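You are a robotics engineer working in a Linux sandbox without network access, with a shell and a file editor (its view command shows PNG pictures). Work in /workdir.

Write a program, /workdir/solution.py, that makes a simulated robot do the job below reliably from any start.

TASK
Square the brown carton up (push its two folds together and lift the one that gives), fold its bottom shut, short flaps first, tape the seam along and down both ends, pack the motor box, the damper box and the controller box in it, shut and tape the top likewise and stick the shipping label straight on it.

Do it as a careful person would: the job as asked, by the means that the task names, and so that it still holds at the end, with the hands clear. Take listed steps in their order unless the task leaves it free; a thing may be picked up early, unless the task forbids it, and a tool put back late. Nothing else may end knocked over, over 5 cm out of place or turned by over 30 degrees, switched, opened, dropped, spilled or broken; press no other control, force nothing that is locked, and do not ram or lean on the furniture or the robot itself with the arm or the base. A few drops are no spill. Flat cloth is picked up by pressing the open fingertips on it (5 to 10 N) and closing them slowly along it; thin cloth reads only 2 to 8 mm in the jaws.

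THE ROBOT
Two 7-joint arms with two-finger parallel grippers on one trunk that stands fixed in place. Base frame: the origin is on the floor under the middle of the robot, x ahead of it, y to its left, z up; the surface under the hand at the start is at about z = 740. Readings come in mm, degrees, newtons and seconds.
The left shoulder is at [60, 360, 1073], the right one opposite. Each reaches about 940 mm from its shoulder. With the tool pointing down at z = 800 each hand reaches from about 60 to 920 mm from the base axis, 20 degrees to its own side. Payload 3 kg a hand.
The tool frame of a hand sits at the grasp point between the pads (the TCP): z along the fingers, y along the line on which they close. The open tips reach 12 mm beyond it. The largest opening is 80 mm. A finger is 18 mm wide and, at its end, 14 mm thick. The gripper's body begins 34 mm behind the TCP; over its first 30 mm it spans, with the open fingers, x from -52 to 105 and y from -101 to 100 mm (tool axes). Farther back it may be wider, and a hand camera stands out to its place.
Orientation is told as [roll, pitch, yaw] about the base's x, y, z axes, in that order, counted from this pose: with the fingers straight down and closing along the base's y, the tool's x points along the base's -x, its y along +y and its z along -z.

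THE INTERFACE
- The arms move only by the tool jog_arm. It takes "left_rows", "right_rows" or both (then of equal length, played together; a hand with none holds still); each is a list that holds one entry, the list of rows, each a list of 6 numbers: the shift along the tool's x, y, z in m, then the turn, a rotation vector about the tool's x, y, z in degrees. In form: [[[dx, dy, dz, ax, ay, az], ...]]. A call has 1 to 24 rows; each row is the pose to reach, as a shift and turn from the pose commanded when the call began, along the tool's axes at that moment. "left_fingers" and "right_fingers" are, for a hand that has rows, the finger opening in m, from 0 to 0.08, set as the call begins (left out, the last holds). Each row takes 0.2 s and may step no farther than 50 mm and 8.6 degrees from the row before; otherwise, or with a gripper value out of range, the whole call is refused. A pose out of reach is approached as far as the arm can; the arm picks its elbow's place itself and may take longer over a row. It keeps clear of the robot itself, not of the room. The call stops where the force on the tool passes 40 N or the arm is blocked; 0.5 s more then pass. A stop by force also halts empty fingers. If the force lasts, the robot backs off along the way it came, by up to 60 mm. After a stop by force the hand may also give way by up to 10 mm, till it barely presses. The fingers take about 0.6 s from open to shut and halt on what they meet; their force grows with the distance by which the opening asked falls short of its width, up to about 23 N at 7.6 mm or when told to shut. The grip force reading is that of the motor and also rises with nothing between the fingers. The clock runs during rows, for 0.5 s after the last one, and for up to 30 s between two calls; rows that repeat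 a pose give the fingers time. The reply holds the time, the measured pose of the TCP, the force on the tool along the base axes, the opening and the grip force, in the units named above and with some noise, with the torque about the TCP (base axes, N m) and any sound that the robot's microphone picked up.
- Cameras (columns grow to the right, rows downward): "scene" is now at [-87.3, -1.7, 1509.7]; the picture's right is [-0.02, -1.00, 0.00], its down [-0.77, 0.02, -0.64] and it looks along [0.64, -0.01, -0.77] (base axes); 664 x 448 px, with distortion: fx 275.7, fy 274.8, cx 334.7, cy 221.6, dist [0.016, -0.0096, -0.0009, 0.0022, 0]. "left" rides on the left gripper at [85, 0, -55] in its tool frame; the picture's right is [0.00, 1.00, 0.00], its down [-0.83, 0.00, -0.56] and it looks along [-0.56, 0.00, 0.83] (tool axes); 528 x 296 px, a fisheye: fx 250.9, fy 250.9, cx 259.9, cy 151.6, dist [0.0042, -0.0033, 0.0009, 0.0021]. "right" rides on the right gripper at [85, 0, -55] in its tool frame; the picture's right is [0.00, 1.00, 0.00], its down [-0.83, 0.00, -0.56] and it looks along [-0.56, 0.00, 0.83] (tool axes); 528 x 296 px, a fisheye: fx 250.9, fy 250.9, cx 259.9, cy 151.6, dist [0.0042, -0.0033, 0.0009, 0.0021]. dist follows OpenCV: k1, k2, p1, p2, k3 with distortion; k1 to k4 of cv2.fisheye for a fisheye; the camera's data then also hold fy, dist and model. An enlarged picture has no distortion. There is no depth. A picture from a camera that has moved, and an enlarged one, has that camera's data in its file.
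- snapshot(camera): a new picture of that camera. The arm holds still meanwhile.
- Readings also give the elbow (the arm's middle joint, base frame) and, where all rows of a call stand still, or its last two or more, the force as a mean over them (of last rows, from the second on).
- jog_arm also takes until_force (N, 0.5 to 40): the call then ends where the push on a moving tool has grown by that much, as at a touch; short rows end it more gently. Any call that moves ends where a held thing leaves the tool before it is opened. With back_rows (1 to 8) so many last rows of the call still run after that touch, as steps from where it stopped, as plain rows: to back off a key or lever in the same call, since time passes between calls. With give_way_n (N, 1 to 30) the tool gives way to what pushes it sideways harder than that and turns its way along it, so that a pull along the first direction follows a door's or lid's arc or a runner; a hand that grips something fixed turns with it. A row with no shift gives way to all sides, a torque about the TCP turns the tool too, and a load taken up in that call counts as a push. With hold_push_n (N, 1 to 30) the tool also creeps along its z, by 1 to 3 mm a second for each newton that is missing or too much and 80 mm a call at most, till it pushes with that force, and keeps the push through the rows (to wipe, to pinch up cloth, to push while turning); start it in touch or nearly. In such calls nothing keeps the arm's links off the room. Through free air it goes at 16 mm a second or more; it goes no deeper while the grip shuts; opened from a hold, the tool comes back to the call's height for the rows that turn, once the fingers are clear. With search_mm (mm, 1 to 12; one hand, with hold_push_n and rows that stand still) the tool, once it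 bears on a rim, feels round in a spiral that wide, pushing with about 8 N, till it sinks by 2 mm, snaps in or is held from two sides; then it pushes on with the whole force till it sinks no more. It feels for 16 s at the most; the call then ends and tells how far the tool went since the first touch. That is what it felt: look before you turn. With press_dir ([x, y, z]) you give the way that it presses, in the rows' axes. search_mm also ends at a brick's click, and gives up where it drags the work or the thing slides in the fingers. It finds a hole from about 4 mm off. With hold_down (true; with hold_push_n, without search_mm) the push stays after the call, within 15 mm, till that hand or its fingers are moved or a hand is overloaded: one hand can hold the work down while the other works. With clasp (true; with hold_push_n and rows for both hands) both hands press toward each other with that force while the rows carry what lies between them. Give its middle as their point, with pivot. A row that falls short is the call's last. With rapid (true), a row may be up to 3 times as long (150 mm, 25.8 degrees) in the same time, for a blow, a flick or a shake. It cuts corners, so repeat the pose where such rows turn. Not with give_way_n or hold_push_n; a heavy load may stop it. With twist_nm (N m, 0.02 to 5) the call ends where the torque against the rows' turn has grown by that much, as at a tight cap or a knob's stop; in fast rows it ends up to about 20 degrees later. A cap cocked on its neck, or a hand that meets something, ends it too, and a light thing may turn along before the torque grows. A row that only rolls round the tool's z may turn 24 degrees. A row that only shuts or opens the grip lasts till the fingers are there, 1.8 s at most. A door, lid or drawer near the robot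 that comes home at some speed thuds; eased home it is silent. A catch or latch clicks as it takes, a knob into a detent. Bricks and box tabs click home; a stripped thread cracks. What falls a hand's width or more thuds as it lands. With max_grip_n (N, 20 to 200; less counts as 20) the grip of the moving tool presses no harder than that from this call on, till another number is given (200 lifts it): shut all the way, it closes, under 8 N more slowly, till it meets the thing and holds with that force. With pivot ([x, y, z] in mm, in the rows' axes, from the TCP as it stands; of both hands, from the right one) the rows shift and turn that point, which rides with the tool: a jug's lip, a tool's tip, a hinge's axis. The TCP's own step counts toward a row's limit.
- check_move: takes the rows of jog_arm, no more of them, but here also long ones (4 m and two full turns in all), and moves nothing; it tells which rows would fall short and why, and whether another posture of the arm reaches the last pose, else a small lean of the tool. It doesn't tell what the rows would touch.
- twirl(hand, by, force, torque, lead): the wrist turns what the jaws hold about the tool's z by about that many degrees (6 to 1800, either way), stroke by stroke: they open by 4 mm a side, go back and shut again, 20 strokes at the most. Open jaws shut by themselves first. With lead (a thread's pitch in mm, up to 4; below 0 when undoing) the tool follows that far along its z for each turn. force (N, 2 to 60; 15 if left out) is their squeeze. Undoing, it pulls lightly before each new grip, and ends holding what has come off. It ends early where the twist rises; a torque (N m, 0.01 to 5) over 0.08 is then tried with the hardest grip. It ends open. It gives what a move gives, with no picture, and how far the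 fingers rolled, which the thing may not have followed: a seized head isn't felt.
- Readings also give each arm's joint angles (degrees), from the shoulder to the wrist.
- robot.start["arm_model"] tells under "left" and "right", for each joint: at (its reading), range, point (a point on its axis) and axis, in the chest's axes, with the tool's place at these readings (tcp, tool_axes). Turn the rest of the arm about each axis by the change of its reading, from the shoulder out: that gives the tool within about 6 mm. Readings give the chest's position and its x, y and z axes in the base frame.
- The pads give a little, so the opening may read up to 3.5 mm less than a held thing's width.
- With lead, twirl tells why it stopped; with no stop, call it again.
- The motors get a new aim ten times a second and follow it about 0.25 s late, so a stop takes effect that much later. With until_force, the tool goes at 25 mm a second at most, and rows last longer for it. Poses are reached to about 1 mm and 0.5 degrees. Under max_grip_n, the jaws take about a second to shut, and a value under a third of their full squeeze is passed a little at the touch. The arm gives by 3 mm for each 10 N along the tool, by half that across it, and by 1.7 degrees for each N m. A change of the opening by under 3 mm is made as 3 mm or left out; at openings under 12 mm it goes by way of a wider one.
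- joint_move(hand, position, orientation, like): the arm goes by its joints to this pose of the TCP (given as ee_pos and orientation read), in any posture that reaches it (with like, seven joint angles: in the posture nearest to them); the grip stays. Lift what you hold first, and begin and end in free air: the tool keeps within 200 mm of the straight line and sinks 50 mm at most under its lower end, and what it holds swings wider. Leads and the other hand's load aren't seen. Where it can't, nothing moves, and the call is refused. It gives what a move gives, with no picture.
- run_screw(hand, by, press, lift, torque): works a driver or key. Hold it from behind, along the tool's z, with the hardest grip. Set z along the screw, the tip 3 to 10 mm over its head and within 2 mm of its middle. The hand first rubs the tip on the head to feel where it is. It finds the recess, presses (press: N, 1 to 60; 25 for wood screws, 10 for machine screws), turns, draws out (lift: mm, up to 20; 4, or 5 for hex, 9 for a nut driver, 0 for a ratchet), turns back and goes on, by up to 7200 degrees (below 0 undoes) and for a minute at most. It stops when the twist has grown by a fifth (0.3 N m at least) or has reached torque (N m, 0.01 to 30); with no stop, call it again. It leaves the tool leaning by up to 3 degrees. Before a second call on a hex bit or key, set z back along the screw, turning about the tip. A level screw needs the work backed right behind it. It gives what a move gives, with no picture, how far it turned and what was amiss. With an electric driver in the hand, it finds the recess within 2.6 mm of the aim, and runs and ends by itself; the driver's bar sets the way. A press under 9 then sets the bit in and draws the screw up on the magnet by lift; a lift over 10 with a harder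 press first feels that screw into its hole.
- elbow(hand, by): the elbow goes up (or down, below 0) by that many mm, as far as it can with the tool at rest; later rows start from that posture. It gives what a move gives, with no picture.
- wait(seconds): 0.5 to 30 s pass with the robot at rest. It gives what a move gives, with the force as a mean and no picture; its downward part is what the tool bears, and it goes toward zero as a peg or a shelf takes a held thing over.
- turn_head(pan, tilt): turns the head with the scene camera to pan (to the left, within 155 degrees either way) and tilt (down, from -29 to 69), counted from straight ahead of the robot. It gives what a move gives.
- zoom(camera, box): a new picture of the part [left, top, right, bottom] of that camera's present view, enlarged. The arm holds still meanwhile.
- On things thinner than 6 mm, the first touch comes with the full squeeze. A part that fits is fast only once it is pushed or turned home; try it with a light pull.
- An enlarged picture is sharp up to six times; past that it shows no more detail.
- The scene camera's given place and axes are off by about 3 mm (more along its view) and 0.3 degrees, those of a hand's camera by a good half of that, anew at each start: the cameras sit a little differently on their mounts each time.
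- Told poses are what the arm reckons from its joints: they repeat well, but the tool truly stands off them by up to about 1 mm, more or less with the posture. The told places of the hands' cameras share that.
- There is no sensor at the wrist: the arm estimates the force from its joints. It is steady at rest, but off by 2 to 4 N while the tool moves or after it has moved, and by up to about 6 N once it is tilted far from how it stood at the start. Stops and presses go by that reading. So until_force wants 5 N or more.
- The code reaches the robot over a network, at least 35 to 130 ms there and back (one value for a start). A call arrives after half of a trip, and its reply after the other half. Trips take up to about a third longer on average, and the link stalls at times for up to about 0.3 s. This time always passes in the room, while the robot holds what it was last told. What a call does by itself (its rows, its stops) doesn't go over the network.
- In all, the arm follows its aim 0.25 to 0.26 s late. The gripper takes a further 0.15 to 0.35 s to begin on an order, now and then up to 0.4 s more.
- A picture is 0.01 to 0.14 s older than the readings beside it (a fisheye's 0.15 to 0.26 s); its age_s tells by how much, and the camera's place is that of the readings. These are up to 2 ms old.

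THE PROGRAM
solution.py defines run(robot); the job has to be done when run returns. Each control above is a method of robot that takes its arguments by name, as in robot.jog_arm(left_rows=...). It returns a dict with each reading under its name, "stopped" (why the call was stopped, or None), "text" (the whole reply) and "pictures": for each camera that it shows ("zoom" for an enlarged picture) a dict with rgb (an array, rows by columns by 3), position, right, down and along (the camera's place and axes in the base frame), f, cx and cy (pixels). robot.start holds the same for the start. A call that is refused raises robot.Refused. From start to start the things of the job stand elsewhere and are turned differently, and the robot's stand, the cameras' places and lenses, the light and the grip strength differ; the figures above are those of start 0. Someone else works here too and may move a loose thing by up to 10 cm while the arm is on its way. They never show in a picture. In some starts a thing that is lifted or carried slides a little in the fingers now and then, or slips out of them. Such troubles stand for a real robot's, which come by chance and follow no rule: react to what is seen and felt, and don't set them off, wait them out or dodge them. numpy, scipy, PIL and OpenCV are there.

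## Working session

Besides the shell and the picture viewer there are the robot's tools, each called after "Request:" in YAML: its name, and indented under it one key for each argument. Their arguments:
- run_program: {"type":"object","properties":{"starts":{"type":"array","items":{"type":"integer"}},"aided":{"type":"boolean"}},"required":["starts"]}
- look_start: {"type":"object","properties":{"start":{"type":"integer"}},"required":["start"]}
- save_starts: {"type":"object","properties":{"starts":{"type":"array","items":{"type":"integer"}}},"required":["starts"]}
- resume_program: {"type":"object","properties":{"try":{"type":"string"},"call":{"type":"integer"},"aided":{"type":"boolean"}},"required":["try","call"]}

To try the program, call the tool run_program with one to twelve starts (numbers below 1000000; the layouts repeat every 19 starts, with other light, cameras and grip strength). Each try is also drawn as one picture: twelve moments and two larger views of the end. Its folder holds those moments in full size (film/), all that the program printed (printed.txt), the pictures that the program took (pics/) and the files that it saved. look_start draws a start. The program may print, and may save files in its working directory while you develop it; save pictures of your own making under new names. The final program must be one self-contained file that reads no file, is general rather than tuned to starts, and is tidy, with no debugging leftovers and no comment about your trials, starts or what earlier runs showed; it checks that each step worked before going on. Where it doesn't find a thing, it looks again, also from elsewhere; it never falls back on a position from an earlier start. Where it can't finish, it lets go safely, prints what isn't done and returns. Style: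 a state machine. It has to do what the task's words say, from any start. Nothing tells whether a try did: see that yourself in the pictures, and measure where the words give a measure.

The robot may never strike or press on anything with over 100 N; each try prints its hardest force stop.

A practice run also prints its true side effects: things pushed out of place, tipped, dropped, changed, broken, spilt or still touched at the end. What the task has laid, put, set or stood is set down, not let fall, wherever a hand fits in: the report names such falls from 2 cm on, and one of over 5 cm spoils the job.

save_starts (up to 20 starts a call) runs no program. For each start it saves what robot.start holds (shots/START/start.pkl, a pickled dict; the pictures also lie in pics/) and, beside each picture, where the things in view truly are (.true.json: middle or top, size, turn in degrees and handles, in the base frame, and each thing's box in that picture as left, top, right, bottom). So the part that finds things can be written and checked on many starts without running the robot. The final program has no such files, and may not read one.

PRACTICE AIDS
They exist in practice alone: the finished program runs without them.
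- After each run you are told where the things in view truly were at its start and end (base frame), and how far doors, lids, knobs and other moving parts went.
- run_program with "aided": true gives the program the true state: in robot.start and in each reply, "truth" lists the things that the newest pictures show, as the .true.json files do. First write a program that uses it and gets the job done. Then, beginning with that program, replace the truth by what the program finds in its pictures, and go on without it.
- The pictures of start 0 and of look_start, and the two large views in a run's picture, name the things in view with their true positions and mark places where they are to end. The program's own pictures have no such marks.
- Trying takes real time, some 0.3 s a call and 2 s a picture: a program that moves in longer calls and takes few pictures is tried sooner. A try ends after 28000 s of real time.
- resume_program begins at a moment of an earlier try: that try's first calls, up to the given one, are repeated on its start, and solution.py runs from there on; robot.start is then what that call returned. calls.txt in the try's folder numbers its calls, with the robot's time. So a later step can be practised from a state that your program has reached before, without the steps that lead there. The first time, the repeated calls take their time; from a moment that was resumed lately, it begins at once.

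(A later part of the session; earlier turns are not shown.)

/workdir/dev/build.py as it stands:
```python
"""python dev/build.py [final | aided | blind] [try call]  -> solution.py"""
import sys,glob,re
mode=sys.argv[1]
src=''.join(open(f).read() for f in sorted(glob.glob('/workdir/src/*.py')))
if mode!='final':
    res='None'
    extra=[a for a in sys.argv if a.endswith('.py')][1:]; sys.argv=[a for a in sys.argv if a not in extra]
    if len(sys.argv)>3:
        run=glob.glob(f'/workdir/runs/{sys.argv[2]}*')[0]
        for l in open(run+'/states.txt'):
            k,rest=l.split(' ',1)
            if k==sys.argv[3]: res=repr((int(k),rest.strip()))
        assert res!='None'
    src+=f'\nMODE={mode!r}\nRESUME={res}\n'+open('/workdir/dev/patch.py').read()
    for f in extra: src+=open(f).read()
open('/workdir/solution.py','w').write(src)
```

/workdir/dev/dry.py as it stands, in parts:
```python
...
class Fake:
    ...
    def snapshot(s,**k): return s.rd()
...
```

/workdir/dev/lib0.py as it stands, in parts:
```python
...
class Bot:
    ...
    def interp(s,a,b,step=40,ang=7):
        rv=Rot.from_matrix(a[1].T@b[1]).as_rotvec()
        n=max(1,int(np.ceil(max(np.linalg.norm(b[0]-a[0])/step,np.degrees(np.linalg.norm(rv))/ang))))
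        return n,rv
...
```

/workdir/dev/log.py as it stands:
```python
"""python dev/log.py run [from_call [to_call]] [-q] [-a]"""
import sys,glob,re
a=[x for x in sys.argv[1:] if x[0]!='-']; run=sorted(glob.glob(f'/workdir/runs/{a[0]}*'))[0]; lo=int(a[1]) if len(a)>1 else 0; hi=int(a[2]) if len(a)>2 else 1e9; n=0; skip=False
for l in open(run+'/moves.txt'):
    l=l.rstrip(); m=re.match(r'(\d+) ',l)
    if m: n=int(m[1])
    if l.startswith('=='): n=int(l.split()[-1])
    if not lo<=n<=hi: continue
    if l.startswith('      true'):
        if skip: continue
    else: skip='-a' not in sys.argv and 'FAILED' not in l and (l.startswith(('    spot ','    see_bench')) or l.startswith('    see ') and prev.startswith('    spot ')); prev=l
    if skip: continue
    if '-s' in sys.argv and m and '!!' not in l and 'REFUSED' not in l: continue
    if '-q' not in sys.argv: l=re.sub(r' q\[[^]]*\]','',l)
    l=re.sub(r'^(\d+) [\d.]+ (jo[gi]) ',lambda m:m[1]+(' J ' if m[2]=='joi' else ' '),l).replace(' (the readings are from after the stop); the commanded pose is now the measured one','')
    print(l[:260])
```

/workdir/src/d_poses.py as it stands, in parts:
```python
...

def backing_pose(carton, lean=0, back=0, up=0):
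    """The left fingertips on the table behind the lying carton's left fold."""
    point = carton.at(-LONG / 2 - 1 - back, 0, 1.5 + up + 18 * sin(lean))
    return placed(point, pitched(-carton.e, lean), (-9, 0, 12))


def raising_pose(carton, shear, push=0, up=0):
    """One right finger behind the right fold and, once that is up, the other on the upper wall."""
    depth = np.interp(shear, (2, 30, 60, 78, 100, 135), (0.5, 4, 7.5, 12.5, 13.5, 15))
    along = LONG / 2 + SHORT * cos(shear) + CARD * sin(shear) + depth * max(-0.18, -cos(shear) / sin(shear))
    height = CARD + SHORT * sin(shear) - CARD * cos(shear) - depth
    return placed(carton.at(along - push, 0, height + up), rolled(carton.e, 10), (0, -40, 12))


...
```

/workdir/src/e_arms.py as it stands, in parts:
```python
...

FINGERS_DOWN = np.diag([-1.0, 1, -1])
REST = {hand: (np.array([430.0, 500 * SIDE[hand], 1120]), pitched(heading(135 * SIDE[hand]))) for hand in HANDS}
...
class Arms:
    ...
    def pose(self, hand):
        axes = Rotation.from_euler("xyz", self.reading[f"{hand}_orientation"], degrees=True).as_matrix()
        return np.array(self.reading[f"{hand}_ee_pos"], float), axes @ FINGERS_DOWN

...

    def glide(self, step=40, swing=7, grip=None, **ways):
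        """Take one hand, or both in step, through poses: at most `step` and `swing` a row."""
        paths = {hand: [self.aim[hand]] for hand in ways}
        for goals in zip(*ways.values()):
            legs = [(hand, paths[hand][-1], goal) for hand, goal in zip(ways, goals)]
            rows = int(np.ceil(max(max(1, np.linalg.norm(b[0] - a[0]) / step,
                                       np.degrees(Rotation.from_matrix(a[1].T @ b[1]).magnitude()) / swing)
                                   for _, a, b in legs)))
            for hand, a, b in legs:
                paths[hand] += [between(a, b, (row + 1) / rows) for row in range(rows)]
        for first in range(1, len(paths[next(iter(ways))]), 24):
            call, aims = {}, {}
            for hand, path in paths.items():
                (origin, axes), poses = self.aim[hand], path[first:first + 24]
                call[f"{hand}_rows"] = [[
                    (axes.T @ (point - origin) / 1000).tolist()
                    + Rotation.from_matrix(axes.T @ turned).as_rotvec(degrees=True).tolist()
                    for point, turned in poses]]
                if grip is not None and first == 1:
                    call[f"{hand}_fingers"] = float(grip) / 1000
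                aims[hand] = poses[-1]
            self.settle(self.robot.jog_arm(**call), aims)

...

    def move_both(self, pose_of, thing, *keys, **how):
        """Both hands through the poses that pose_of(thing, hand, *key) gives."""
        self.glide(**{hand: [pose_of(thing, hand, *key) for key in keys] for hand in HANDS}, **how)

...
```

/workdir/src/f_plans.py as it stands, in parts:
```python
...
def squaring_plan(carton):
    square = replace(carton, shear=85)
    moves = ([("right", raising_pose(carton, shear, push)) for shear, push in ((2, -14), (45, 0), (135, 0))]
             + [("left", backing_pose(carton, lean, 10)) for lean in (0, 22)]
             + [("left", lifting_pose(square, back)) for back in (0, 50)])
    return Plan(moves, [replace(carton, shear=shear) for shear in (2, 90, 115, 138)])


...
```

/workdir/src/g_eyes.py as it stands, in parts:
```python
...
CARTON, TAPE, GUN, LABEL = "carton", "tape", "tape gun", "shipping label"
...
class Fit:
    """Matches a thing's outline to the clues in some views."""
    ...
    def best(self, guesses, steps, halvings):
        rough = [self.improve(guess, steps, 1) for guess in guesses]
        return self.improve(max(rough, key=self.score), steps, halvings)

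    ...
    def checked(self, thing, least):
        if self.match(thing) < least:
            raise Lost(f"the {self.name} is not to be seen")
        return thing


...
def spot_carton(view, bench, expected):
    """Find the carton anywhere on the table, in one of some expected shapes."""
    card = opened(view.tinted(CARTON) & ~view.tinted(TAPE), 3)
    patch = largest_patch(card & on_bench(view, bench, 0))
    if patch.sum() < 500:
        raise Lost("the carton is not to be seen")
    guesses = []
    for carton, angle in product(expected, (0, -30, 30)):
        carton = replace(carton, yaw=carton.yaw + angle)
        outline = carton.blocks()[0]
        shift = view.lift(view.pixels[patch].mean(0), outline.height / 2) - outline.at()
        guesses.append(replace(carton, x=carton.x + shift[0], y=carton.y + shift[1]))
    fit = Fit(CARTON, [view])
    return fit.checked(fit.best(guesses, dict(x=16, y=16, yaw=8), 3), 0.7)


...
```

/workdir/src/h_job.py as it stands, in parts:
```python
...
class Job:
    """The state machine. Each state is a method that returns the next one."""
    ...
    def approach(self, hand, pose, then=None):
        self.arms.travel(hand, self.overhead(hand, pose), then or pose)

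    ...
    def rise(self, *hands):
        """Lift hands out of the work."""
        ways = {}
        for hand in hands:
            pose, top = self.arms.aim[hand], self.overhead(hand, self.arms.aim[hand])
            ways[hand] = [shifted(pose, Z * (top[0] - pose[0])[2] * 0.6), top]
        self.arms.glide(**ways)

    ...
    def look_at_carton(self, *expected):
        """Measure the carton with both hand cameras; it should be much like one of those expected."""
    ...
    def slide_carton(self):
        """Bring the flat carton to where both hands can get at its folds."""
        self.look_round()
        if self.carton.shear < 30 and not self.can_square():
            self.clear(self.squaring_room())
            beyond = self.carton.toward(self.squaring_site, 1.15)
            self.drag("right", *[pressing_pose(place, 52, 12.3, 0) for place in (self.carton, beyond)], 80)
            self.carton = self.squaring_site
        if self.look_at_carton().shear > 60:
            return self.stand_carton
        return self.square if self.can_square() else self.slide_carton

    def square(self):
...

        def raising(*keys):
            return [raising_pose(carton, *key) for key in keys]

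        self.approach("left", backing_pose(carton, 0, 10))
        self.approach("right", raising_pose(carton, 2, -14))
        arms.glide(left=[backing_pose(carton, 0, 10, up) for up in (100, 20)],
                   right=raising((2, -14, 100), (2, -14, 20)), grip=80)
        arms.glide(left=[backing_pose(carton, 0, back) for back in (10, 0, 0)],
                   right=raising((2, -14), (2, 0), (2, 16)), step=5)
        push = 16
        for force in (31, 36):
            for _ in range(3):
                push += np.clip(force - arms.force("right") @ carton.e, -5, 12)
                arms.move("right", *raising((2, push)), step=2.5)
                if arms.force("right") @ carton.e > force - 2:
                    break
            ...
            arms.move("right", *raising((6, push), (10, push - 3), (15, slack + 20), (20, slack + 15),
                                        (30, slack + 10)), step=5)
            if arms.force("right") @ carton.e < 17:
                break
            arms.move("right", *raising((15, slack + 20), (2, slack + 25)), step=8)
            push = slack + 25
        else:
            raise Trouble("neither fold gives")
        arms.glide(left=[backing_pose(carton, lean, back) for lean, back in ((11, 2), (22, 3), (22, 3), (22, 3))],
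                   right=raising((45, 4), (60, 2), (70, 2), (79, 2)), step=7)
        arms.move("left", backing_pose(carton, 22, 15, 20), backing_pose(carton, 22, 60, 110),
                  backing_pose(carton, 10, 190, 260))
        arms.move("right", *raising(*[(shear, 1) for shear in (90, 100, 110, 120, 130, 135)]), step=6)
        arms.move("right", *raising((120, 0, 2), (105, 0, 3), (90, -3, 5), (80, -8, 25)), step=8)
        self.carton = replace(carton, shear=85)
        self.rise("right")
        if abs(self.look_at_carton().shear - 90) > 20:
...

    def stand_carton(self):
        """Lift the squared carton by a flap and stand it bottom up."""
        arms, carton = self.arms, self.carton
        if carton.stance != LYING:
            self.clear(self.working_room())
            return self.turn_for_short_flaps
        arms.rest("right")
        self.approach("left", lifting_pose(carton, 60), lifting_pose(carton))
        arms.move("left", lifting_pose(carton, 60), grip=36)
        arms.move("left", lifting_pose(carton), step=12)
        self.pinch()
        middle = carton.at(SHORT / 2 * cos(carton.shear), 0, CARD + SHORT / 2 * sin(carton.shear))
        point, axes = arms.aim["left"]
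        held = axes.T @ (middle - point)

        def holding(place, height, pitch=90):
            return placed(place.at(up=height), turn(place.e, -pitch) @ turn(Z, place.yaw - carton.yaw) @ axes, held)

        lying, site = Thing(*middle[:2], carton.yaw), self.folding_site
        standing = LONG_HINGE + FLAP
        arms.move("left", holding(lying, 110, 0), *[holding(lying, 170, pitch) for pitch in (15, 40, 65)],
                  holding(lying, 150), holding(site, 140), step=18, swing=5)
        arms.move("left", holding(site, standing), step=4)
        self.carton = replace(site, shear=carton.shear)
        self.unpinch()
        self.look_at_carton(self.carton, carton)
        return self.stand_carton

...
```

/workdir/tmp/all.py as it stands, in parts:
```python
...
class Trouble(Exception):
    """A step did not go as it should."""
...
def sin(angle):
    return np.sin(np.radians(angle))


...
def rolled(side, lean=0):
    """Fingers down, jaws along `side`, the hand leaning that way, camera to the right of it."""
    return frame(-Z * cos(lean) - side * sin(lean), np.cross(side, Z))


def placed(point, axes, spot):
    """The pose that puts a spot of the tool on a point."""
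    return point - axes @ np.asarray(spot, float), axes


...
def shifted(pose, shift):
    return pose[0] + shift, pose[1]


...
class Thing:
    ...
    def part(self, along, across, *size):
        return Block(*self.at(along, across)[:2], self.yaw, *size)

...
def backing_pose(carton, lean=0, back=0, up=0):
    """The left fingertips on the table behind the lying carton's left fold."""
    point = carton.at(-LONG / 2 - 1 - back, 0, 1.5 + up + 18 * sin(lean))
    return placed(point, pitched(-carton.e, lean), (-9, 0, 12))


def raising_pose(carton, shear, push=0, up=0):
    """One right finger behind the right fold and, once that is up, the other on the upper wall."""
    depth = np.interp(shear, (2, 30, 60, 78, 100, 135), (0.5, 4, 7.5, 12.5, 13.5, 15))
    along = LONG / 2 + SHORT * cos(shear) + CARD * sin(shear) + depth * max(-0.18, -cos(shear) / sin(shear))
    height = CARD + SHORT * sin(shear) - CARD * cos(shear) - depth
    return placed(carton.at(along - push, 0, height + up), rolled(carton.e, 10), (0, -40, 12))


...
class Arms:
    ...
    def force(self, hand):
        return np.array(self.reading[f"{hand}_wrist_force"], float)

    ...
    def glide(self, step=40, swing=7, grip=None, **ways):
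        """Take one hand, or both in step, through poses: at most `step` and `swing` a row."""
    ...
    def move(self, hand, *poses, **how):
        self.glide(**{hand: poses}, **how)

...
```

Request:
resume_program:
  try: "064_start5"
  call: 75
  aided: true

```text
start 5: the program ran to its end; ended at 281 s after 118 calls; force stops 0; side effects: none; picture: runs/067_start5/film.png
truly, at the start (base frame, mm): brown carton middle [605.0, -264.0, 742.0], turned -85.0 degrees; motor box middle [489.0, -48.0, 765.0], turned 121.0 degrees; brown carton inside top [561.0, -268.0, 818.0], turned -85.0 degrees; damper box middle [478.0, 47.0, 757.0], turned 40.0 degrees; controller box middle [583.0, 98.0, 755.0], turned 84.0 degrees; shipping label middle [697.0, -33.0, 815.0], turned -106.0 degrees; brown carton back bottom flap middle [529.0, -421.0, 751.0], turned to 0.0 degrees (shut 90.0, open 0.0); brown carton back wall middle [618.0, -414.0, 751.0], turned to 178.0 degrees (shut 90.0, open 0.0); brown carton front bottom flap middle [517.0, -272.0, 742.0], turned to 0.0 degrees (shut 90.0, open 0.0); landing cloth middle [545.0, 239.0, 760.0], its own corners [[571.0, 339.0, 741.0], [606.0, 260.0, 756.0], [576.0, 188.0, 782.0], [428.0, 276.0, 741.0]], 23% lying open; brown carton left bottom flap middle [518.0, -236.0, 748.0], turned to 0.0 degrees (shut 90.0, open 0.0); brown carton back top flap middle [706.0, -406.0, 751.0], turned to 0.0 degrees (shut 90.0, open 0.0); brown carton left wall middle [603.0, -229.0, 748.0], turned to 2.0 degrees (shut 90.0, open 0.0); brown carton front top flap middle [694.0, -257.0, 742.0], turned to 0.0 degrees (shut 90.0, open 0.0); label feeder middle [723.0, -40.0, 777.0], turned -106.0 degrees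; brown carton left top flap middle [687.0, -222.0, 748.0], turned to 0.0 degrees (shut 90.0, open 0.0)
truly, at the end (base frame, mm): brown carton middle [509.0, -203.0, 742.0], turned -85.0 degrees; motor box middle [679.0, 120.0, 765.0], turned 135.0 degrees; brown carton inside top [464.0, -207.0, 818.0], turned -85.0 degrees; damper box middle [468.0, 105.0, 757.0], turned 90.0 degrees; controller box middle [583.0, 98.0, 755.0], turned 84.0 degrees; shipping label middle [697.0, -33.0, 815.0], turned -106.0 degrees; brown carton right wall middle [525.0, -387.0, 744.0], turned to 2.0 degrees (shut 90.0, open 0.0); brown carton back wall middle [522.0, -352.0, 751.0], turned to 178.0 degrees (shut 90.0, open 0.0); brown carton left wall middle [506.0, -168.0, 748.0], turned to 2.0 degrees (shut 90.0, open 0.0); brown carton right bottom flap middle [440.0, -395.0, 744.0], turned to 0.0 degrees (shut 90.0, open 0.0); brown carton right top flap middle [609.0, -380.0, 744.0], turned to -0.0 degrees (shut 90.0, open 0.0); brown carton back bottom flap middle [433.0, -360.0, 751.0], turned to 0.4 degrees (shut 90.0, open 0.0); brown carton left bottom flap middle [421.0, -175.0, 748.0], turned to 0.2 degrees (shut 90.0, open 0.0); brown carton back top flap middle [610.0, -345.0, 751.0], turned to 0.0 degrees (shut 90.0, open 0.0); brown carton left top flap middle [590.0, -161.0, 748.0], turned to 0.0 degrees (shut 90.0, open 0.0); brown carton front bottom flap middle [420.0, -211.0, 742.0], turned to 0.1 degrees (shut 90.0, open 0.0)
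truly, parts that move: brown carton back bottom flap turns from 90 (shut) to 0 (open) degrees: 0 at the start, 0 to 0.4 on the way, 0.4 at the end; brown carton back wall turns from 90 (shut) to 0 (open) degrees: 178 at the start, 173.4 to 178 on the way, 178 at the end; brown carton front bottom flap turns from 90 (shut) to 0 (open) degrees: 0 at the start, 0 to 0.2 on the way, 0.1 at the end; brown carton left bottom flap turns from 90 (shut) to 0 (open) degrees: 0 at the start, 0 to 0.2 on the way, 0.2 at the end; brown carton back top flap turns from 90 (shut) to 0 (open) degrees: 0 at the start, 0 to 0 on the way, 0 at the end; brown carton left wall turns from 90 (shut) to 0 (open) degrees: 2 at the start, 2 to 6.6 on the way, 2 at the end; brown carton front top flap turns from 90 (shut) to 0 (open) degrees: 0 at the start, 0 to 0.1 on the way, 0.1 at the end; brown carton left top flap turns from 90 (shut) to 0 (open) degrees: 0 at the start, 0 to 0 on the way, 0 at the end
0 0 -1.5 ['14N:2.0', '20N:2.0', '27N:2.0', '32N:2.0'] [0.  2.9] [-4.3 27.9  9.3]
0 0 -3 ['14N:2.0', '21N:2.0', '26N:2.2', '30N:6.6'] [-0.2  3.1] [-5.  25.6  8.9]
0 0 2 ['13N:2.0', '19N:5.6', '25N:6.2', '30N:6.4'] [-1.   3.5] [-1.2 26.5  6.4]
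0 -0.8 0 ['12N:2.0', '18N:2.0', '24N:2.1', '31N:2.1'] [-0.2  2.7] [-3.1 27.3  8.4]
0 -0.8 -2 ['12N:2.0', '17N:2.0', '25N:2.1', '32N:2.1'] [-0.1  3.1] [-3.4 27.3  7.8]
5 -1 -2 ['14N:2.0', '17N:2.0', '26N:2.0', '31N:2.0'] [-0.1  3.2] [-4.3 25.5  8.6]
-5 3 -2 ['12N:2.0', '18N:2.0', '24N:2.0', '33N:2.0'] [-0.2  3.4] [-3.9 26.3  8.5]
0 1.5 -2 ['12N:2.0', '18N:2.0', '25N:2.0', '32N:2.0'] [-0.2  4.2] [-4.3 25.2  7.9]
calls 193 real 125
```

```bash
cd /workdir && cat > dev/x_sq.py <<'E'

def square(self):
    arms, carton = self.arms, self.carton; T=self.robot.truth
    L=[10]
    def raising(*keys): 
        out=[]
        for key in keys:
            p,R=raising_pose(carton,*key); tip=p+R@np.array([0,-40,12.]); out.append(placed(tip,rolled(carton.e,L[0]),(0,-40,12)))
        return out
    def ang():
        self.robot.snapshot(camera='right'); return 180-T['brown carton back wall']['now']
    self.approach("left", backing_pose(carton, 0, 10)); self.approach("right", raising_pose(carton, 2, -14))
    arms.glide(left=[backing_pose(carton, 0, 10, up) for up in (100, 20)], right=raising((2, -14, 100), (2, -14, 20)), grip=80)
    for lz,L[0],rz in ((0,10,1),(0,10,3),(0,10,4),(1.5,10,3),(0,0,0),(0,0,3),(0,-6,0),(0,-6,3),(0,20,3),(0,10,5.5)):
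        arms.glide(left=[backing_pose(carton, 0, back, lz) for back in (10, 0, 0)], right=raising((2, -14, rz), (2, 0, rz), (2, 9, rz)), step=4)
        out=[]
        for push in (9,14,19,25):
            arms.move('right',*raising((2,push,rz),(5,push,rz)),step=2.5)
            a=ang(); out.append(f"{arms.force('right')@carton.e:.0f}N:{a:.1f}")
            arms.move('right',*raising((2,push,rz)),step=2.5)
            if arms.force('right')@carton.e>31 or a>4: break
        print(lz,L,rz,out)
        arms.glide(left=[backing_pose(carton, 0, back, lz) for back in (0, 10)], right=raising((2, 0, rz),(2, -14, rz)), step=5)
    raise SystemExit
Job.square=square; MAX_TROUBLE=0
E
python dev/build.py aided 064 75 dev/x_sq.py
```

```text
(no output)
```

Request:
resume_program:
  try: "064_start5"
  call: 75
  aided: true

```text
start 5: the program ran to its end; ended at 288 s after 128 calls; force stops 0; side effects: ship carton back is still touched; picture: runs/068_start5/film.png
truly, at the start (base frame, mm): brown carton middle [605.0, -264.0, 742.0], turned -85.0 degrees; motor box middle [489.0, -48.0, 765.0], turned 121.0 degrees; brown carton inside top [561.0, -268.0, 818.0], turned -85.0 degrees; damper box middle [478.0, 47.0, 757.0], turned 40.0 degrees; controller box middle [583.0, 98.0, 755.0], turned 84.0 degrees; shipping label middle [697.0, -33.0, 815.0], turned -106.0 degrees; brown carton back bottom flap middle [529.0, -421.0, 751.0], turned to 0.0 degrees (shut 90.0, open 0.0); brown carton back wall middle [618.0, -414.0, 751.0], turned to 178.0 degrees (shut 90.0, open 0.0); brown carton front bottom flap middle [517.0, -272.0, 742.0], turned to 0.0 degrees (shut 90.0, open 0.0); landing cloth middle [545.0, 239.0, 760.0], its own corners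 [[571.0, 339.0, 741.0], [606.0, 260.0, 756.0], [576.0, 188.0, 782.0], [428.0, 276.0, 741.0]], 23% lying open; brown carton left bottom flap middle [518.0, -236.0, 748.0], turned to 0.0 degrees (shut 90.0, open 0.0); brown carton back top flap middle [706.0, -406.0, 751.0], turned to 0.0 degrees (shut 90.0, open 0.0); brown carton left wall middle [603.0, -229.0, 748.0], turned to 2.0 degrees (shut 90.0, open 0.0); brown carton front top flap middle [694.0, -257.0, 742.0], turned to 0.0 degrees (shut 90.0, open 0.0); label feeder middle [723.0, -40.0, 777.0], turned -106.0 degrees; brown carton left top flap middle [687.0, -222.0, 748.0], turned to 0.0 degrees (shut 90.0, open 0.0)
truly, at the end (base frame, mm): brown carton middle [525.0, -281.0, 746.0], turned -88.0 degrees; motor box middle [679.0, 120.0, 765.0], turned 135.0 degrees; brown carton inside top [481.0, -285.0, 822.0], turned -88.0 degrees; damper box middle [468.0, 105.0, 757.0], turned 90.0 degrees; controller box middle [583.0, 98.0, 755.0], turned 84.0 degrees; shipping label middle [697.0, -33.0, 815.0], turned -106.0 degrees; brown carton back wall middle [531.0, -431.0, 749.0], turned to 178.0 degrees (shut 90.0, open 0.0); brown carton right wall middle [533.0, -466.0, 742.0], turned to 2.0 degrees (shut 90.0, open 0.0); brown carton back bottom flap middle [443.0, -435.0, 749.0], turned to 0.3 degrees (shut 90.0, open 0.0); brown carton right bottom flap middle [448.0, -469.0, 742.0], turned to 0.1 degrees (shut 90.0, open 0.0); brown carton back top flap middle [620.0, -427.0, 749.0], turned to 0.0 degrees (shut 90.0, open 0.0); brown carton right top flap middle [618.0, -462.0, 742.0], turned to 0.1 degrees (shut 90.0, open 0.0); brown carton left wall middle [524.0, -246.0, 753.0], turned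 to 2.0 degrees (shut 90.0, open 0.0); brown carton front bottom flap middle [436.0, -285.0, 746.0], turned to 0.1 degrees (shut 90.0, open 0.0); brown carton left bottom flap middle [439.0, -250.0, 753.0], turned to 0.2 degrees (shut 90.0, open 0.0); brown carton front top flap middle [614.0, -277.0, 746.0], turned to 0.1 degrees (shut 90.0, open 0.0)
truly, parts that move: brown carton back bottom flap turns from 90 (shut) to 0 (open) degrees: 0 at the start, 0 to 0.4 on the way, 0.3 at the end; brown carton back wall turns from 90 (shut) to 0 (open) degrees: 178 at the start, 174.5 to 178 on the way, 178 at the end; brown carton front bottom flap turns from 90 (shut) to 0 (open) degrees: 0 at the start, 0 to 0.2 on the way, 0.1 at the end; brown carton left bottom flap turns from 90 (shut) to 0 (open) degrees: 0 at the start, 0 to 0.2 on the way, 0.2 at the end; brown carton back top flap turns from 90 (shut) to 0 (open) degrees: 0 at the start, 0 to 0 on the way, 0 at the end; brown carton left wall turns from 90 (shut) to 0 (open) degrees: 2 at the start, 2 to 5.5 on the way, 2 at the end; brown carton front top flap turns from 90 (shut) to 0 (open) degrees: 0 at the start, 0 to 0.1 on the way, 0.1 at the end; brown carton left top flap turns from 90 (shut) to 0 (open) degrees: 0 at the start, 0 to 0 on the way, 0 at the end
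0 [10] 1 ['9N:2.0', '15N:2.1', '20N:2.1', '29N:2.2']
0 [10] 3 ['11N:2.0', '16N:5.5']
0 [10] 4 ['8N:2.1', '16N:5.5']
1.5 [10] 3 ['8N:2.0', '14N:5.2']
0 [0] 0 ['1N:2.0', '1N:2.0', '-0N:2.0', '0N:2.0']
0 [0] 3 ['-1N:2.0', '-1N:2.0', '-2N:2.0', '-1N:2.0']
0 [-6] 0 ['8N:2.0', '9N:2.0', '8N:2.0', '8N:2.0']
0 [-6] 3 ['8N:2.0', '7N:2.0', '6N:2.0', '7N:2.0']
0 [20] 3 ['2N:2.0', '3N:2.0', '3N:2.0', '2N:2.0']
0 [10] 5.5 ['1N:2.0', '2N:2.0', '1N:2.0', '1N:2.0']
calls 203 real 140
```

```bash
cd /workdir && sed -i 's/in ((0,10,1),(0,10,3).*/in ((0,10,1.5),(0,10,4.5),(0,10,5.3),(0,10,6),(0,10,7)):/; s/for push in (9,14,19,25)/for push in (14,22)/; s/if arms.force(.right.)@carton.e>31 or a>4: break/pass/' dev/x_sq.py && python dev/build.py aided 064 75 dev/x_sq.py
```

```text
(no output)
```

Request:
resume_program:
  try: "064_start5"
  call: 75
  aided: true

```text
start 5: the program ran to its end; ended at 190 s after 46 calls; force stops 0; side effects: none; picture: runs/069_start5/film.png
truly, at the start (base frame, mm): brown carton middle [605.0, -264.0, 742.0], turned -85.0 degrees; motor box middle [489.0, -48.0, 765.0], turned 121.0 degrees; brown carton inside top [561.0, -268.0, 818.0], turned -85.0 degrees; damper box middle [478.0, 47.0, 757.0], turned 40.0 degrees; controller box middle [583.0, 98.0, 755.0], turned 84.0 degrees; shipping label middle [697.0, -33.0, 815.0], turned -106.0 degrees; brown carton back bottom flap middle [529.0, -421.0, 751.0], turned to 0.0 degrees (shut 90.0, open 0.0); brown carton back wall middle [618.0, -414.0, 751.0], turned to 178.0 degrees (shut 90.0, open 0.0); brown carton front bottom flap middle [517.0, -272.0, 742.0], turned to 0.0 degrees (shut 90.0, open 0.0); landing cloth middle [545.0, 239.0, 760.0], its own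 corners [[571.0, 339.0, 741.0], [606.0, 260.0, 756.0], [576.0, 188.0, 782.0], [428.0, 276.0, 741.0]], 23% lying open; brown carton left bottom flap middle [518.0, -236.0, 748.0], turned to 0.0 degrees (shut 90.0, open 0.0); brown carton back top flap middle [706.0, -406.0, 751.0], turned to 0.0 degrees (shut 90.0, open 0.0); brown carton left wall middle [603.0, -229.0, 748.0], turned to 2.0 degrees (shut 90.0, open 0.0); brown carton front top flap middle [694.0, -257.0, 742.0], turned to 0.0 degrees (shut 90.0, open 0.0); label feeder middle [723.0, -40.0, 777.0], turned -106.0 degrees; brown carton left top flap middle [687.0, -222.0, 748.0], turned to 0.0 degrees (shut 90.0, open 0.0)
truly, at the end (base frame, mm): brown carton middle [505.0, -203.0, 742.0], turned -85.0 degrees; motor box middle [679.0, 120.0, 765.0], turned 135.0 degrees; brown carton inside top [461.0, -207.0, 818.0], turned -85.0 degrees; damper box middle [468.0, 105.0, 757.0], turned 90.0 degrees; controller box middle [583.0, 98.0, 755.0], turned 84.0 degrees; shipping label middle [697.0, -33.0, 815.0], turned -106.0 degrees; brown carton right wall middle [521.0, -388.0, 744.0], turned to 2.0 degrees (shut 90.0, open 0.0); brown carton back wall middle [518.0, -353.0, 751.0], turned to 178.0 degrees (shut 90.0, open 0.0); brown carton left wall middle [502.0, -168.0, 748.0], turned to 2.0 degrees (shut 90.0, open 0.0); brown carton right top flap middle [606.0, -380.0, 744.0], turned to -0.0 degrees (shut 90.0, open 0.0); brown carton right bottom flap middle [437.0, -395.0, 744.0], turned to 0.0 degrees (shut 90.0, open 0.0); brown carton left top flap middle [587.0, -161.0, 748.0], turned to 0.0 degrees (shut 90.0, open 0.0); brown carton back top flap middle [607.0, -345.0, 751.0],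 turned to 0.0 degrees (shut 90.0, open 0.0); brown carton left bottom flap middle [418.0, -176.0, 748.0], turned to 0.2 degrees (shut 90.0, open 0.0); brown carton back bottom flap middle [430.0, -360.0, 751.0], turned to 0.4 degrees (shut 90.0, open 0.0); brown carton front top flap middle [594.0, -196.0, 742.0], turned to 0.1 degrees (shut 90.0, open 0.0)
truly, parts that move: brown carton back bottom flap turns from 90 (shut) to 0 (open) degrees: 0 at the start, 0 to 0.4 on the way, 0.4 at the end; brown carton back wall turns from 90 (shut) to 0 (open) degrees: 178 at the start, 174 to 178 on the way, 178 at the end; brown carton front bottom flap turns from 90 (shut) to 0 (open) degrees: 0 at the start, 0 to 0.2 on the way, 0.2 at the end; brown carton left bottom flap turns from 90 (shut) to 0 (open) degrees: 0 at the start, 0 to 0.2 on the way, 0.2 at the end; brown carton back top flap turns from 90 (shut) to 0 (open) degrees: 0 at the start, 0 to 0 on the way, 0 at the end; brown carton left wall turns from 90 (shut) to 0 (open) degrees: 2 at the start, 2 to 6 on the way, 2 at the end; brown carton front top flap turns from 90 (shut) to 0 (open) degrees: 0 at the start, 0 to 0.1 on the way, 0.1 at the end; brown carton left top flap turns from 90 (shut) to 0 (open) degrees: 0 at the start, 0 to 0 on the way, 0 at the end
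0 [10] 1.5 ['15N:2.1', '23N:2.2']
0 [10] 4.5 ['15N:5.4', '23N:6.0']
0 [10] 5.3 ['15N:5.4', '23N:5.8']
0 [10] 6 ['15N:5.5', '23N:5.9']
0 [10] 7 ['-0N:2.0', '-0N:2.0']
calls 121 real 49
```

```bash
cd /workdir && python - <<'E'
p=open('src/h_job.py').read()
old=p[p.index("        arms.glide(left=[backing_pose(carton, 0, back) for back in (10, 0, 0)],"):p.index("        arms.glide(left=[backing_pose(carton, lean, back) for lean, back in ((11, 2)")]
new='''        arms.move("left", backing_pose(carton, 0, 10), backing_pose(carton), step=5)
        for up in (0, -1.5, 1.5):
            arms.move("right", *raising((2, -14, up), (2, 22, up)), step=4)
            if arms.force("right") @ carton.e > 12:
                arms.move("right", *raising((6, 22, up), (10, 19, up), (15, 15), (20, 11), (30, 8)), step=6)
                if arms.force("right") @ carton.e < 16:
                    break
                arms.move("right", *raising((15, 15), (2, 15, up)), step=8)
            arms.move("right", *raising((2, -14, up)), step=6)
        else:
            raise Trouble("neither fold gives")
'''
p=p.replace(old,new)
open('src/h_job.py','w').write(p)
p=open('src/d_poses.py').read()
p=p.replace("(2, 30, 60, 78, 100, 135), (0.5, 4, 7.5, 12.5, 13.5, 15))","(2, 15, 30, 60, 78, 100, 135), (-3.7, -3, 1, 7.5, 12.5, 13.5, 15))")
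p=p.replace("1.5 + up + 18 * sin(lean))","2 + up + 18 * sin(lean))")
open('src/d_poses.py','w').write(p)
E
python dev/build.py aided 064 75
```

```text
(no output)
```

Request:
resume_program:
  try: "064_start5"
  call: 75
  aided: true

```text
start 5: the program ran to its end; ended at 198 s after 36 calls; force stops 1, the hardest at 42 N; side effects: none; picture: runs/070_start5/film.png
truly, at the start (base frame, mm): brown carton middle [605.0, -264.0, 742.0], turned -85.0 degrees; motor box middle [489.0, -48.0, 765.0], turned 121.0 degrees; brown carton inside top [561.0, -268.0, 818.0], turned -85.0 degrees; damper box middle [478.0, 47.0, 757.0], turned 40.0 degrees; controller box middle [583.0, 98.0, 755.0], turned 84.0 degrees; shipping label middle [697.0, -33.0, 815.0], turned -106.0 degrees; brown carton back bottom flap middle [529.0, -421.0, 751.0], turned to 0.0 degrees (shut 90.0, open 0.0); brown carton back wall middle [618.0, -414.0, 751.0], turned to 178.0 degrees (shut 90.0, open 0.0); brown carton front bottom flap middle [517.0, -272.0, 742.0], turned to 0.0 degrees (shut 90.0, open 0.0); landing cloth middle [545.0, 239.0, 760.0], its own corners [[571.0, 339.0, 741.0], [606.0, 260.0, 756.0], [576.0, 188.0, 782.0], [428.0, 276.0, 741.0]], 23% lying open; brown carton left bottom flap middle [518.0, -236.0, 748.0], turned to 0.0 degrees (shut 90.0, open 0.0); brown carton back top flap middle [706.0, -406.0, 751.0], turned to 0.0 degrees (shut 90.0, open 0.0); brown carton left wall middle [603.0, -229.0, 748.0], turned to 2.0 degrees (shut 90.0, open 0.0); brown carton front top flap middle [694.0, -257.0, 742.0], turned to 0.0 degrees (shut 90.0, open 0.0); label feeder middle [723.0, -40.0, 777.0], turned -106.0 degrees; brown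 carton left top flap middle [687.0, -222.0, 748.0], turned to 0.0 degrees (shut 90.0, open 0.0)
truly, at the end (base frame, mm): brown carton middle [492.0, -166.0, 742.0], turned -80.0 degrees; motor box middle [679.0, 120.0, 765.0], turned 135.0 degrees; brown carton inside top [448.0, -173.0, 818.0], turned -80.0 degrees; damper box middle [468.0, 105.0, 757.0], turned 90.0 degrees; controller box middle [583.0, 98.0, 755.0], turned 84.0 degrees; shipping label middle [697.0, -33.0, 815.0], turned -106.0 degrees; spare motor middle [495.0, 480.0, 763.0], turned -90.0 degrees; lens filter tin middle [495.0, 575.0, 761.0], turned -90.0 degrees; brown carton back bottom flap middle [430.0, -326.0, 771.0], turned to 0.4 degrees (shut 90.0, open 0.0); brown carton right bottom flap middle [440.0, -361.0, 755.0], turned to -0.0 degrees (shut 90.0, open 0.0); wind meter middle [600.0, 528.0, 760.0], turned -90.0 degrees; spare battery middle [495.0, 670.0, 762.0], turned -90.0 degrees; brown carton back wall middle [517.0, -311.0, 772.0], turned to 170.0 degrees (shut 90.0, open 0.0); spare battery middle [600.0, 623.0, 762.0], turned -90.0 degrees; red tape gun middle [603.0, -654.0, 769.0], turned 11.0 degrees; brown carton back top flap middle [605.0, -296.0, 772.0], turned to 0.0 degrees (shut 90.0, open 0.0)
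truly, parts that move: brown carton back bottom flap turns from 90 (shut) to 0 (open) degrees: 0 at the start, 0 to 0.4 on the way, 0.4 at the end; brown carton back wall turns from 90 (shut) to 0 (open) degrees: 178 at the start, 73.2 to 178 on the way, 170 at the end; brown carton front bottom flap turns from 90 (shut) to 0 (open) degrees: 0 at the start, 0 to 0.2 on the way, 0.1 at the end; brown carton left bottom flap turns from 90 (shut) to 0 (open) degrees: 0 at the start, 0 to 0.2 on the way, 0.1 at the end; brown carton back top flap turns from 90 (shut) to 0 (open) degrees: 0 at the start, 0 to 0 on the way, 0 at the end; brown carton left wall turns from 90 (shut) to 0 (open) degrees: 2 at the start, 2 to 106.8 on the way, 10 at the end; brown carton front top flap turns from 90 (shut) to 0 (open) degrees: 0 at the start, 0 to 0.2 on the way, 0 at the end; brown carton left top flap turns from 90 (shut) to 0 (open) degrees: 0 at the start, 0 to 0.3 on the way, 0.3 at the end
square: stopped in row 17 (right hand): the force on the tool passed its limit at 42 N (the readings are from after the stop); the commanded pose is now the measured one
square: neither fold gives
too much trouble 111
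calls 111 real 47
```

```bash
cd /workdir && python dev/log.py 070 82 106; cut -c1-200 runs/017_start5/printed.txt | head -12
```

```text
82 run:988 square:1258 | l [497,-84,754] F[0,0,0] w80
83 run:988 square:1260 | r [527,-415,770] F[2,-24,1] w80
84 run:988 square:1262 | r [526,-403,835] F[1,-6,0] w80
85 run:988 square:1269 | l [497,-73,756] F[-1,10,1] w80 | r [518,-309,905] F[-3,-14,15] w80
86 run:988 square:1271 | l [480,107,1016] F[-1,-1,0] w80
87 run:988 square:1273 | r [512,-220,905] F[-2,0,8] w79 !! stopped in row 17 (right hand): the force on the tool passed its limit at 42 N
88 run:991 let_go:1053 | r [511,-221,906] F[0,-2,0] w80
89 let_go:1053 rise:1035 | r [511,-222,1015] F[-1,1,-1] w80
90 J run:991 let_go:1053 | l [430,500,1120] F[2,-2,0] w80
91 J run:991 let_go:1053 | r [430,-500,1120] F[-1,1,0] w80
    spot_carton  C(519.8 -189.2 -75.0 lying 2.0 0 0 0 0) 0.3s
      true C(509.0 -190.0 -85.0 lying 50.0 0 0 0 0)
== square 95
96 J square:1254 approach:1019 | l [486,-64,1013] F[1,-1,1] w80
97 J square:1255 approach:1019 | r [582,-419,1021] F[0,0,-1] w80
98 run:988 square:1256 | l [486,-64,775] F[0,-1,2] w80 | r [581,-419,789] F[0,0,1] w80
99 run:988 square:1258 | l [490,-71,760] F[-4,10,16] w80
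100 run:988 square:1260 | r [572,-384,768] F[0,-1,0] w80
101 run:988 square:1266 | r [581,-419,768] F[0,1,0] w80
102 run:988 square:1260 | r [572,-384,766] F[1,0,1] w80
103 run:988 square:1266 | r [582,-420,767] F[0,0,1] w80
104 run:988 square:1260 | r [572,-385,770] F[0,-2,1] w80
105 run:988 square:1266 | r [581,-420,770] F[0,2,0] w80
106 run:991 let_go:1053 | l [490,-73,760] F[-2,7,15] w80
left away FL [-0.1, -2.2, -0.7] FR [-2.7, -7.2, 19.1] C[602, -263, 742] yaw-84 tilt0 bBf=0 btf=0 bw=106 fBf=0 ftf=0 lBf=0 ltf=0 lw=74 rBf=-0 rw=74
90 FL [-0.8, -1.9, -0.9] FR [-3.9, -4.2, 33.2] C[602, -263, 742] yaw-84 tilt0 bBf=0 btf=0 bw=89 fBf=0 ftf=0 lBf=0 ltf=0 lw=91 rBf=-0 rw=91
110 FL [-0.8, -1.2, -0.4] FR [3.6, 1.7, 10.6] C[602, -263, 742] yaw-84 tilt0 bBf=0 btf=0 bw=68 fBf=0 ftf=0 lBf=0 ltf=0 lw=112 rBf=-0
130 FL [-1.0, -1.2, -0.2] FR [-1.1, -1.3, 2.9] C[600, -269, 744] yaw-86 tilt2 bBf=0 btf=-2 bw=45 fBf=2 ftf=0 ltf=6 lw=135 rBf=-0 rtf=-0 rw=135
STOP stopped in row 5 (right hand): the force on the tool passed its limit at 40 N (the readings are from after the stop); the commanded pose is now the measured one
140 FL [-0.5, -0.3, 0.2] FR [-2.6, -2.2, 4.8] C[597, -266, 743] yaw-88 tilt2 bBf=0 btf=-3 bw=45 fBf=2 ftf=0 ltf=7 lw=135 rBf=0 rtf=-0 rw=135
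NOTE ['stops so far: 1, the hardest at 40 N']
100 FL [-0.4, -0.8, 0.3] FR [-2.9, 1.9, 6.9] C[593, -278, 743] yaw-89 tilt2 bBf=0 btf=-1 bw=80 fBf=1 ftf=2 lBf=0 ltf=2 lw=100 rBf=0 rw=100
NOTE ['stops so far: 1, the hardest at 40 N']
rel FL [-0.6, -0.3, 0.1] FR [0.8, 0.9, 0.3] C[593, -278, 742] yaw-89 tilt0 bBf=0 btf=-1 bw=96 ftf=1 lBf=0 ltf=2 lw=84 rBf=0 rw=84
later FL [-0.5, -0.4, 0.3] FR [0.7, 1.0, 0.4] C[593, -278, 742] yaw-89 tilt0 bBf=0 btf=-1 bw=96 ftf=1 lBf=0 ltf=2 lw=84 rBf=0 rw=84
```

View /workdir/runs/070_start5/film.png

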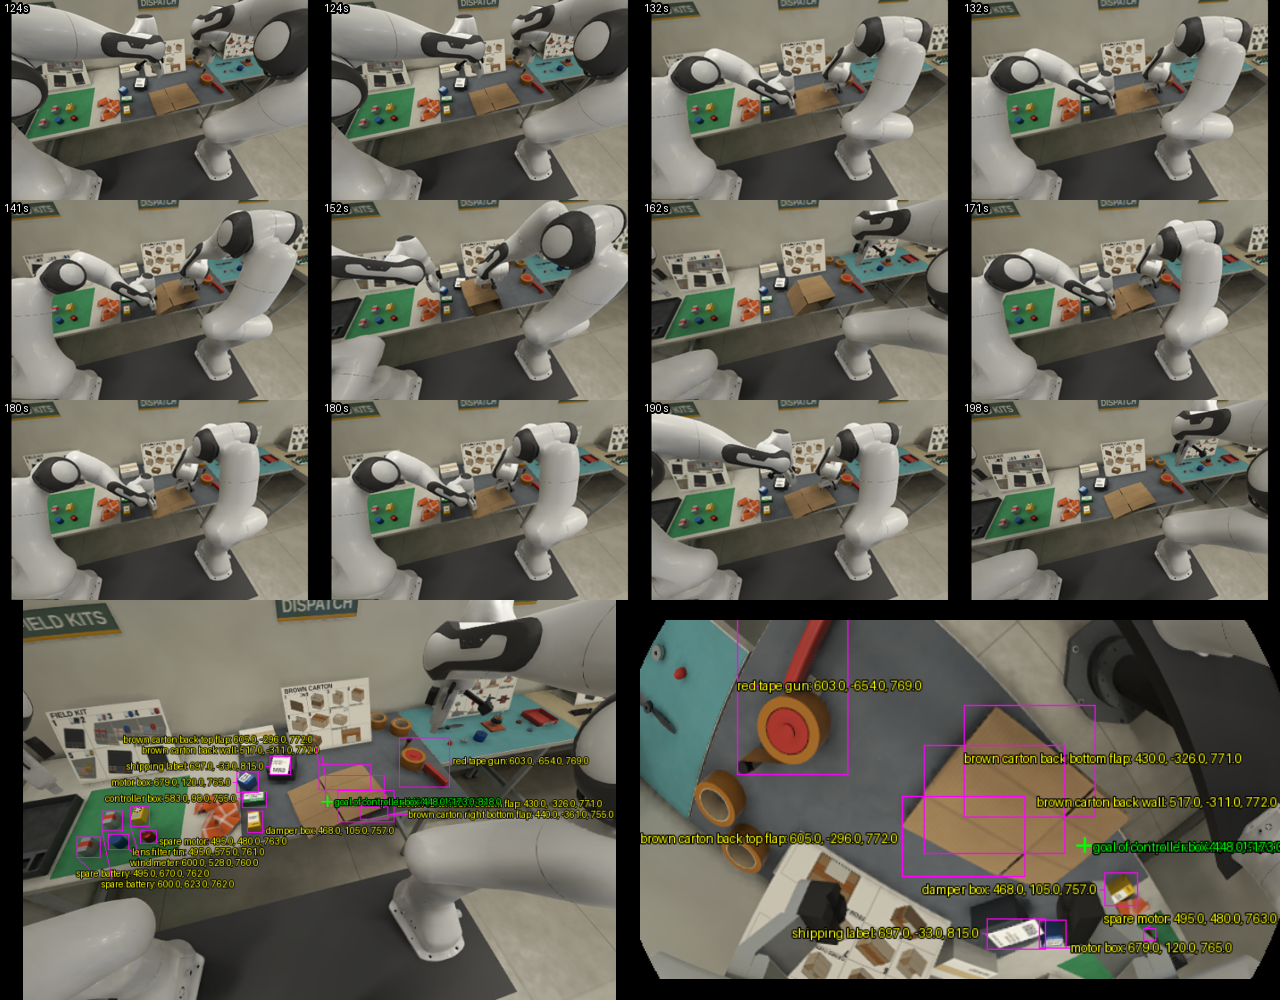

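```bash
cd /workdir && python - <<'E'
p=open('src/h_job.py').read()
old=p[p.index("    def square(self):"):p.index("    def stand_carton(self):")]
new='''    def square(self):
        """Push the two folds together, lift the one that gives and swing it past square."""
        arms, carton, start = self.arms, self.carton, self.carton.shear

        def raising(*keys):
            return [raising_pose(carton, *key) for key in keys]

        self.approach("left", backing_pose(carton, start, 10))
        self.approach("right", raising_pose(carton, start, -14))
        arms.glide(left=[backing_pose(carton, start, 10, up) for up in (100, 20)],
                   right=raising((start, -14, 100), (start, -14, 20)), grip=80)
        arms.move("left", backing_pose(carton, start, 10), backing_pose(carton, start), step=5)
        if start < 8:
            self.break_folds()
        else:
            arms.move("right", *raising((start, -14, -4), (start, 2, -4)), step=5)
        keys = [(shear, 120 / shear) for shear in (20, 32, 45, 60, 70, 76) if shear > (start if start > 8 else 40)]
        if keys:
            arms.glide(left=[backing_pose(carton, shear) for shear, _ in keys], right=raising(*keys), step=7)
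        arms.press("right", 10, *[arms.aim["right"]] * 5)
        arms.move("left", *[backing_pose(carton, *key) for key in ((90, 12, 20), (90, 60, 110), (45, 190, 260))])
        offset = arms.aim["right"][0] - raising_pose(carton, max(start, 76))[0]
        arms.press("right", 10, *[shifted(pose, offset) for pose in raising(*[(shear,) for shear in range(85, 126, 5)])],
                   step=7)
        arms.move("right", *raising((135,)), step=4)
        arms.move("right", *raising((120, 0, 4), (105, 0, 6), (90, -3, 8), (80, -8, 25)), step=8)
        self.carton = replace(carton, shear=85)
        self.rise("right")
        if abs(self.look_at_carton().shear - 90) > 14:
            return self.slide_carton
        self.done.add("square the carton")
        return self.stand_carton

    def break_folds(self):
        """Squeeze the flat carton and lift its right fold; the push eases if the walls part."""
        arms, carton = self.arms, self.carton

        def push(*keys, step):
            arms.move("right", *[raising_pose(carton, *key) for key in keys], step=step)
            return arms.force("right") @ carton.e

        for up in (0, -1.5, 1.5):
            if push((2, -14, up), (2, 22, up), step=4) > 12:
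                if push((6, 22, up), (10, 19, up), (15, 15), (20, 11), (30, 8), step=6) < 16:
                    return
                push((15, 15), (2, 15, up), step=8)
            push((2, -14, up), step=6)
        raise Trouble("neither fold gives")

'''
p=p.replace(old,new)
p=p.replace("if self.look_at_carton().shear > 60:","if abs(self.look_at_carton().shear - 90) < 14:")
open('src/h_job.py','w').write(p)
p=open('src/d_poses.py').read()
p=p.replace('''def backing_pose(carton, lean=0, back=0, up=0):
    """The left fingertips on the table behind the lying carton's left fold."""
''','''def backing_pose(carton, shear, back=0, up=0):
    """The left fingertips behind the lying carton's left fold, leaning away as the wall comes up."""
    lean = np.interp(shear, (32, 60), (0, 22))
''')
open('src/d_poses.py','w').write(p)
p=open('src/f_plans.py').read()
p=p.replace("""[("left", backing_pose(carton, lean, 10)) for lean in (0, 22)]""","""[("left", backing_pose(carton, shear, 10)) for shear in (2, 90)]""")
open('src/f_plans.py','w').write(p)
p=open('src/e_arms.py').read()
p=p.replace("def glide(self, step=40, swing=7, grip=None, **ways):","def glide(self, step=40, swing=7, grip=None, push=None, **ways):")
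p=p.replace("call, aims = {}, {}","call, aims = {} if push is None else {\"hold_push_n\": push}, {}")
p=p.replace('''    def move_both(''','''    def press(self, hand, force, *poses, **how):
        """Go through poses, creeping along the fingers so as to press with a force."""
        self.move(hand, *poses, push=force, **how)
        point, axes = self.aim[hand]
        creep = (self.pose(hand)[0] - point - GIVE * self.force(hand)) @ axes[:, 2]
        self.aim[hand] = point + creep * axes[:, 2], axes

    def move_both(''')
p=p.replace("FINGERS_DOWN = ","GIVE = 0.3\nFINGERS_DOWN = ")
open('src/e_arms.py','w').write(p)
p=open('src/g_eyes.py').read()
p=p.replace("""    fit = Fit(CARTON, [view])
    return fit.checked(fit.best(guesses, dict(x=16, y=16, yaw=8), 3), 0.7)""","""    fit = Fit(CARTON, [view])
    return fit.checked(fit.best(guesses, dict(x=16, y=16, yaw=8), 3), 0.7)""")
open('src/g_eyes.py','w').write(p)
E
python dev/build.py aided 064 75
```

```text
(no output)
```

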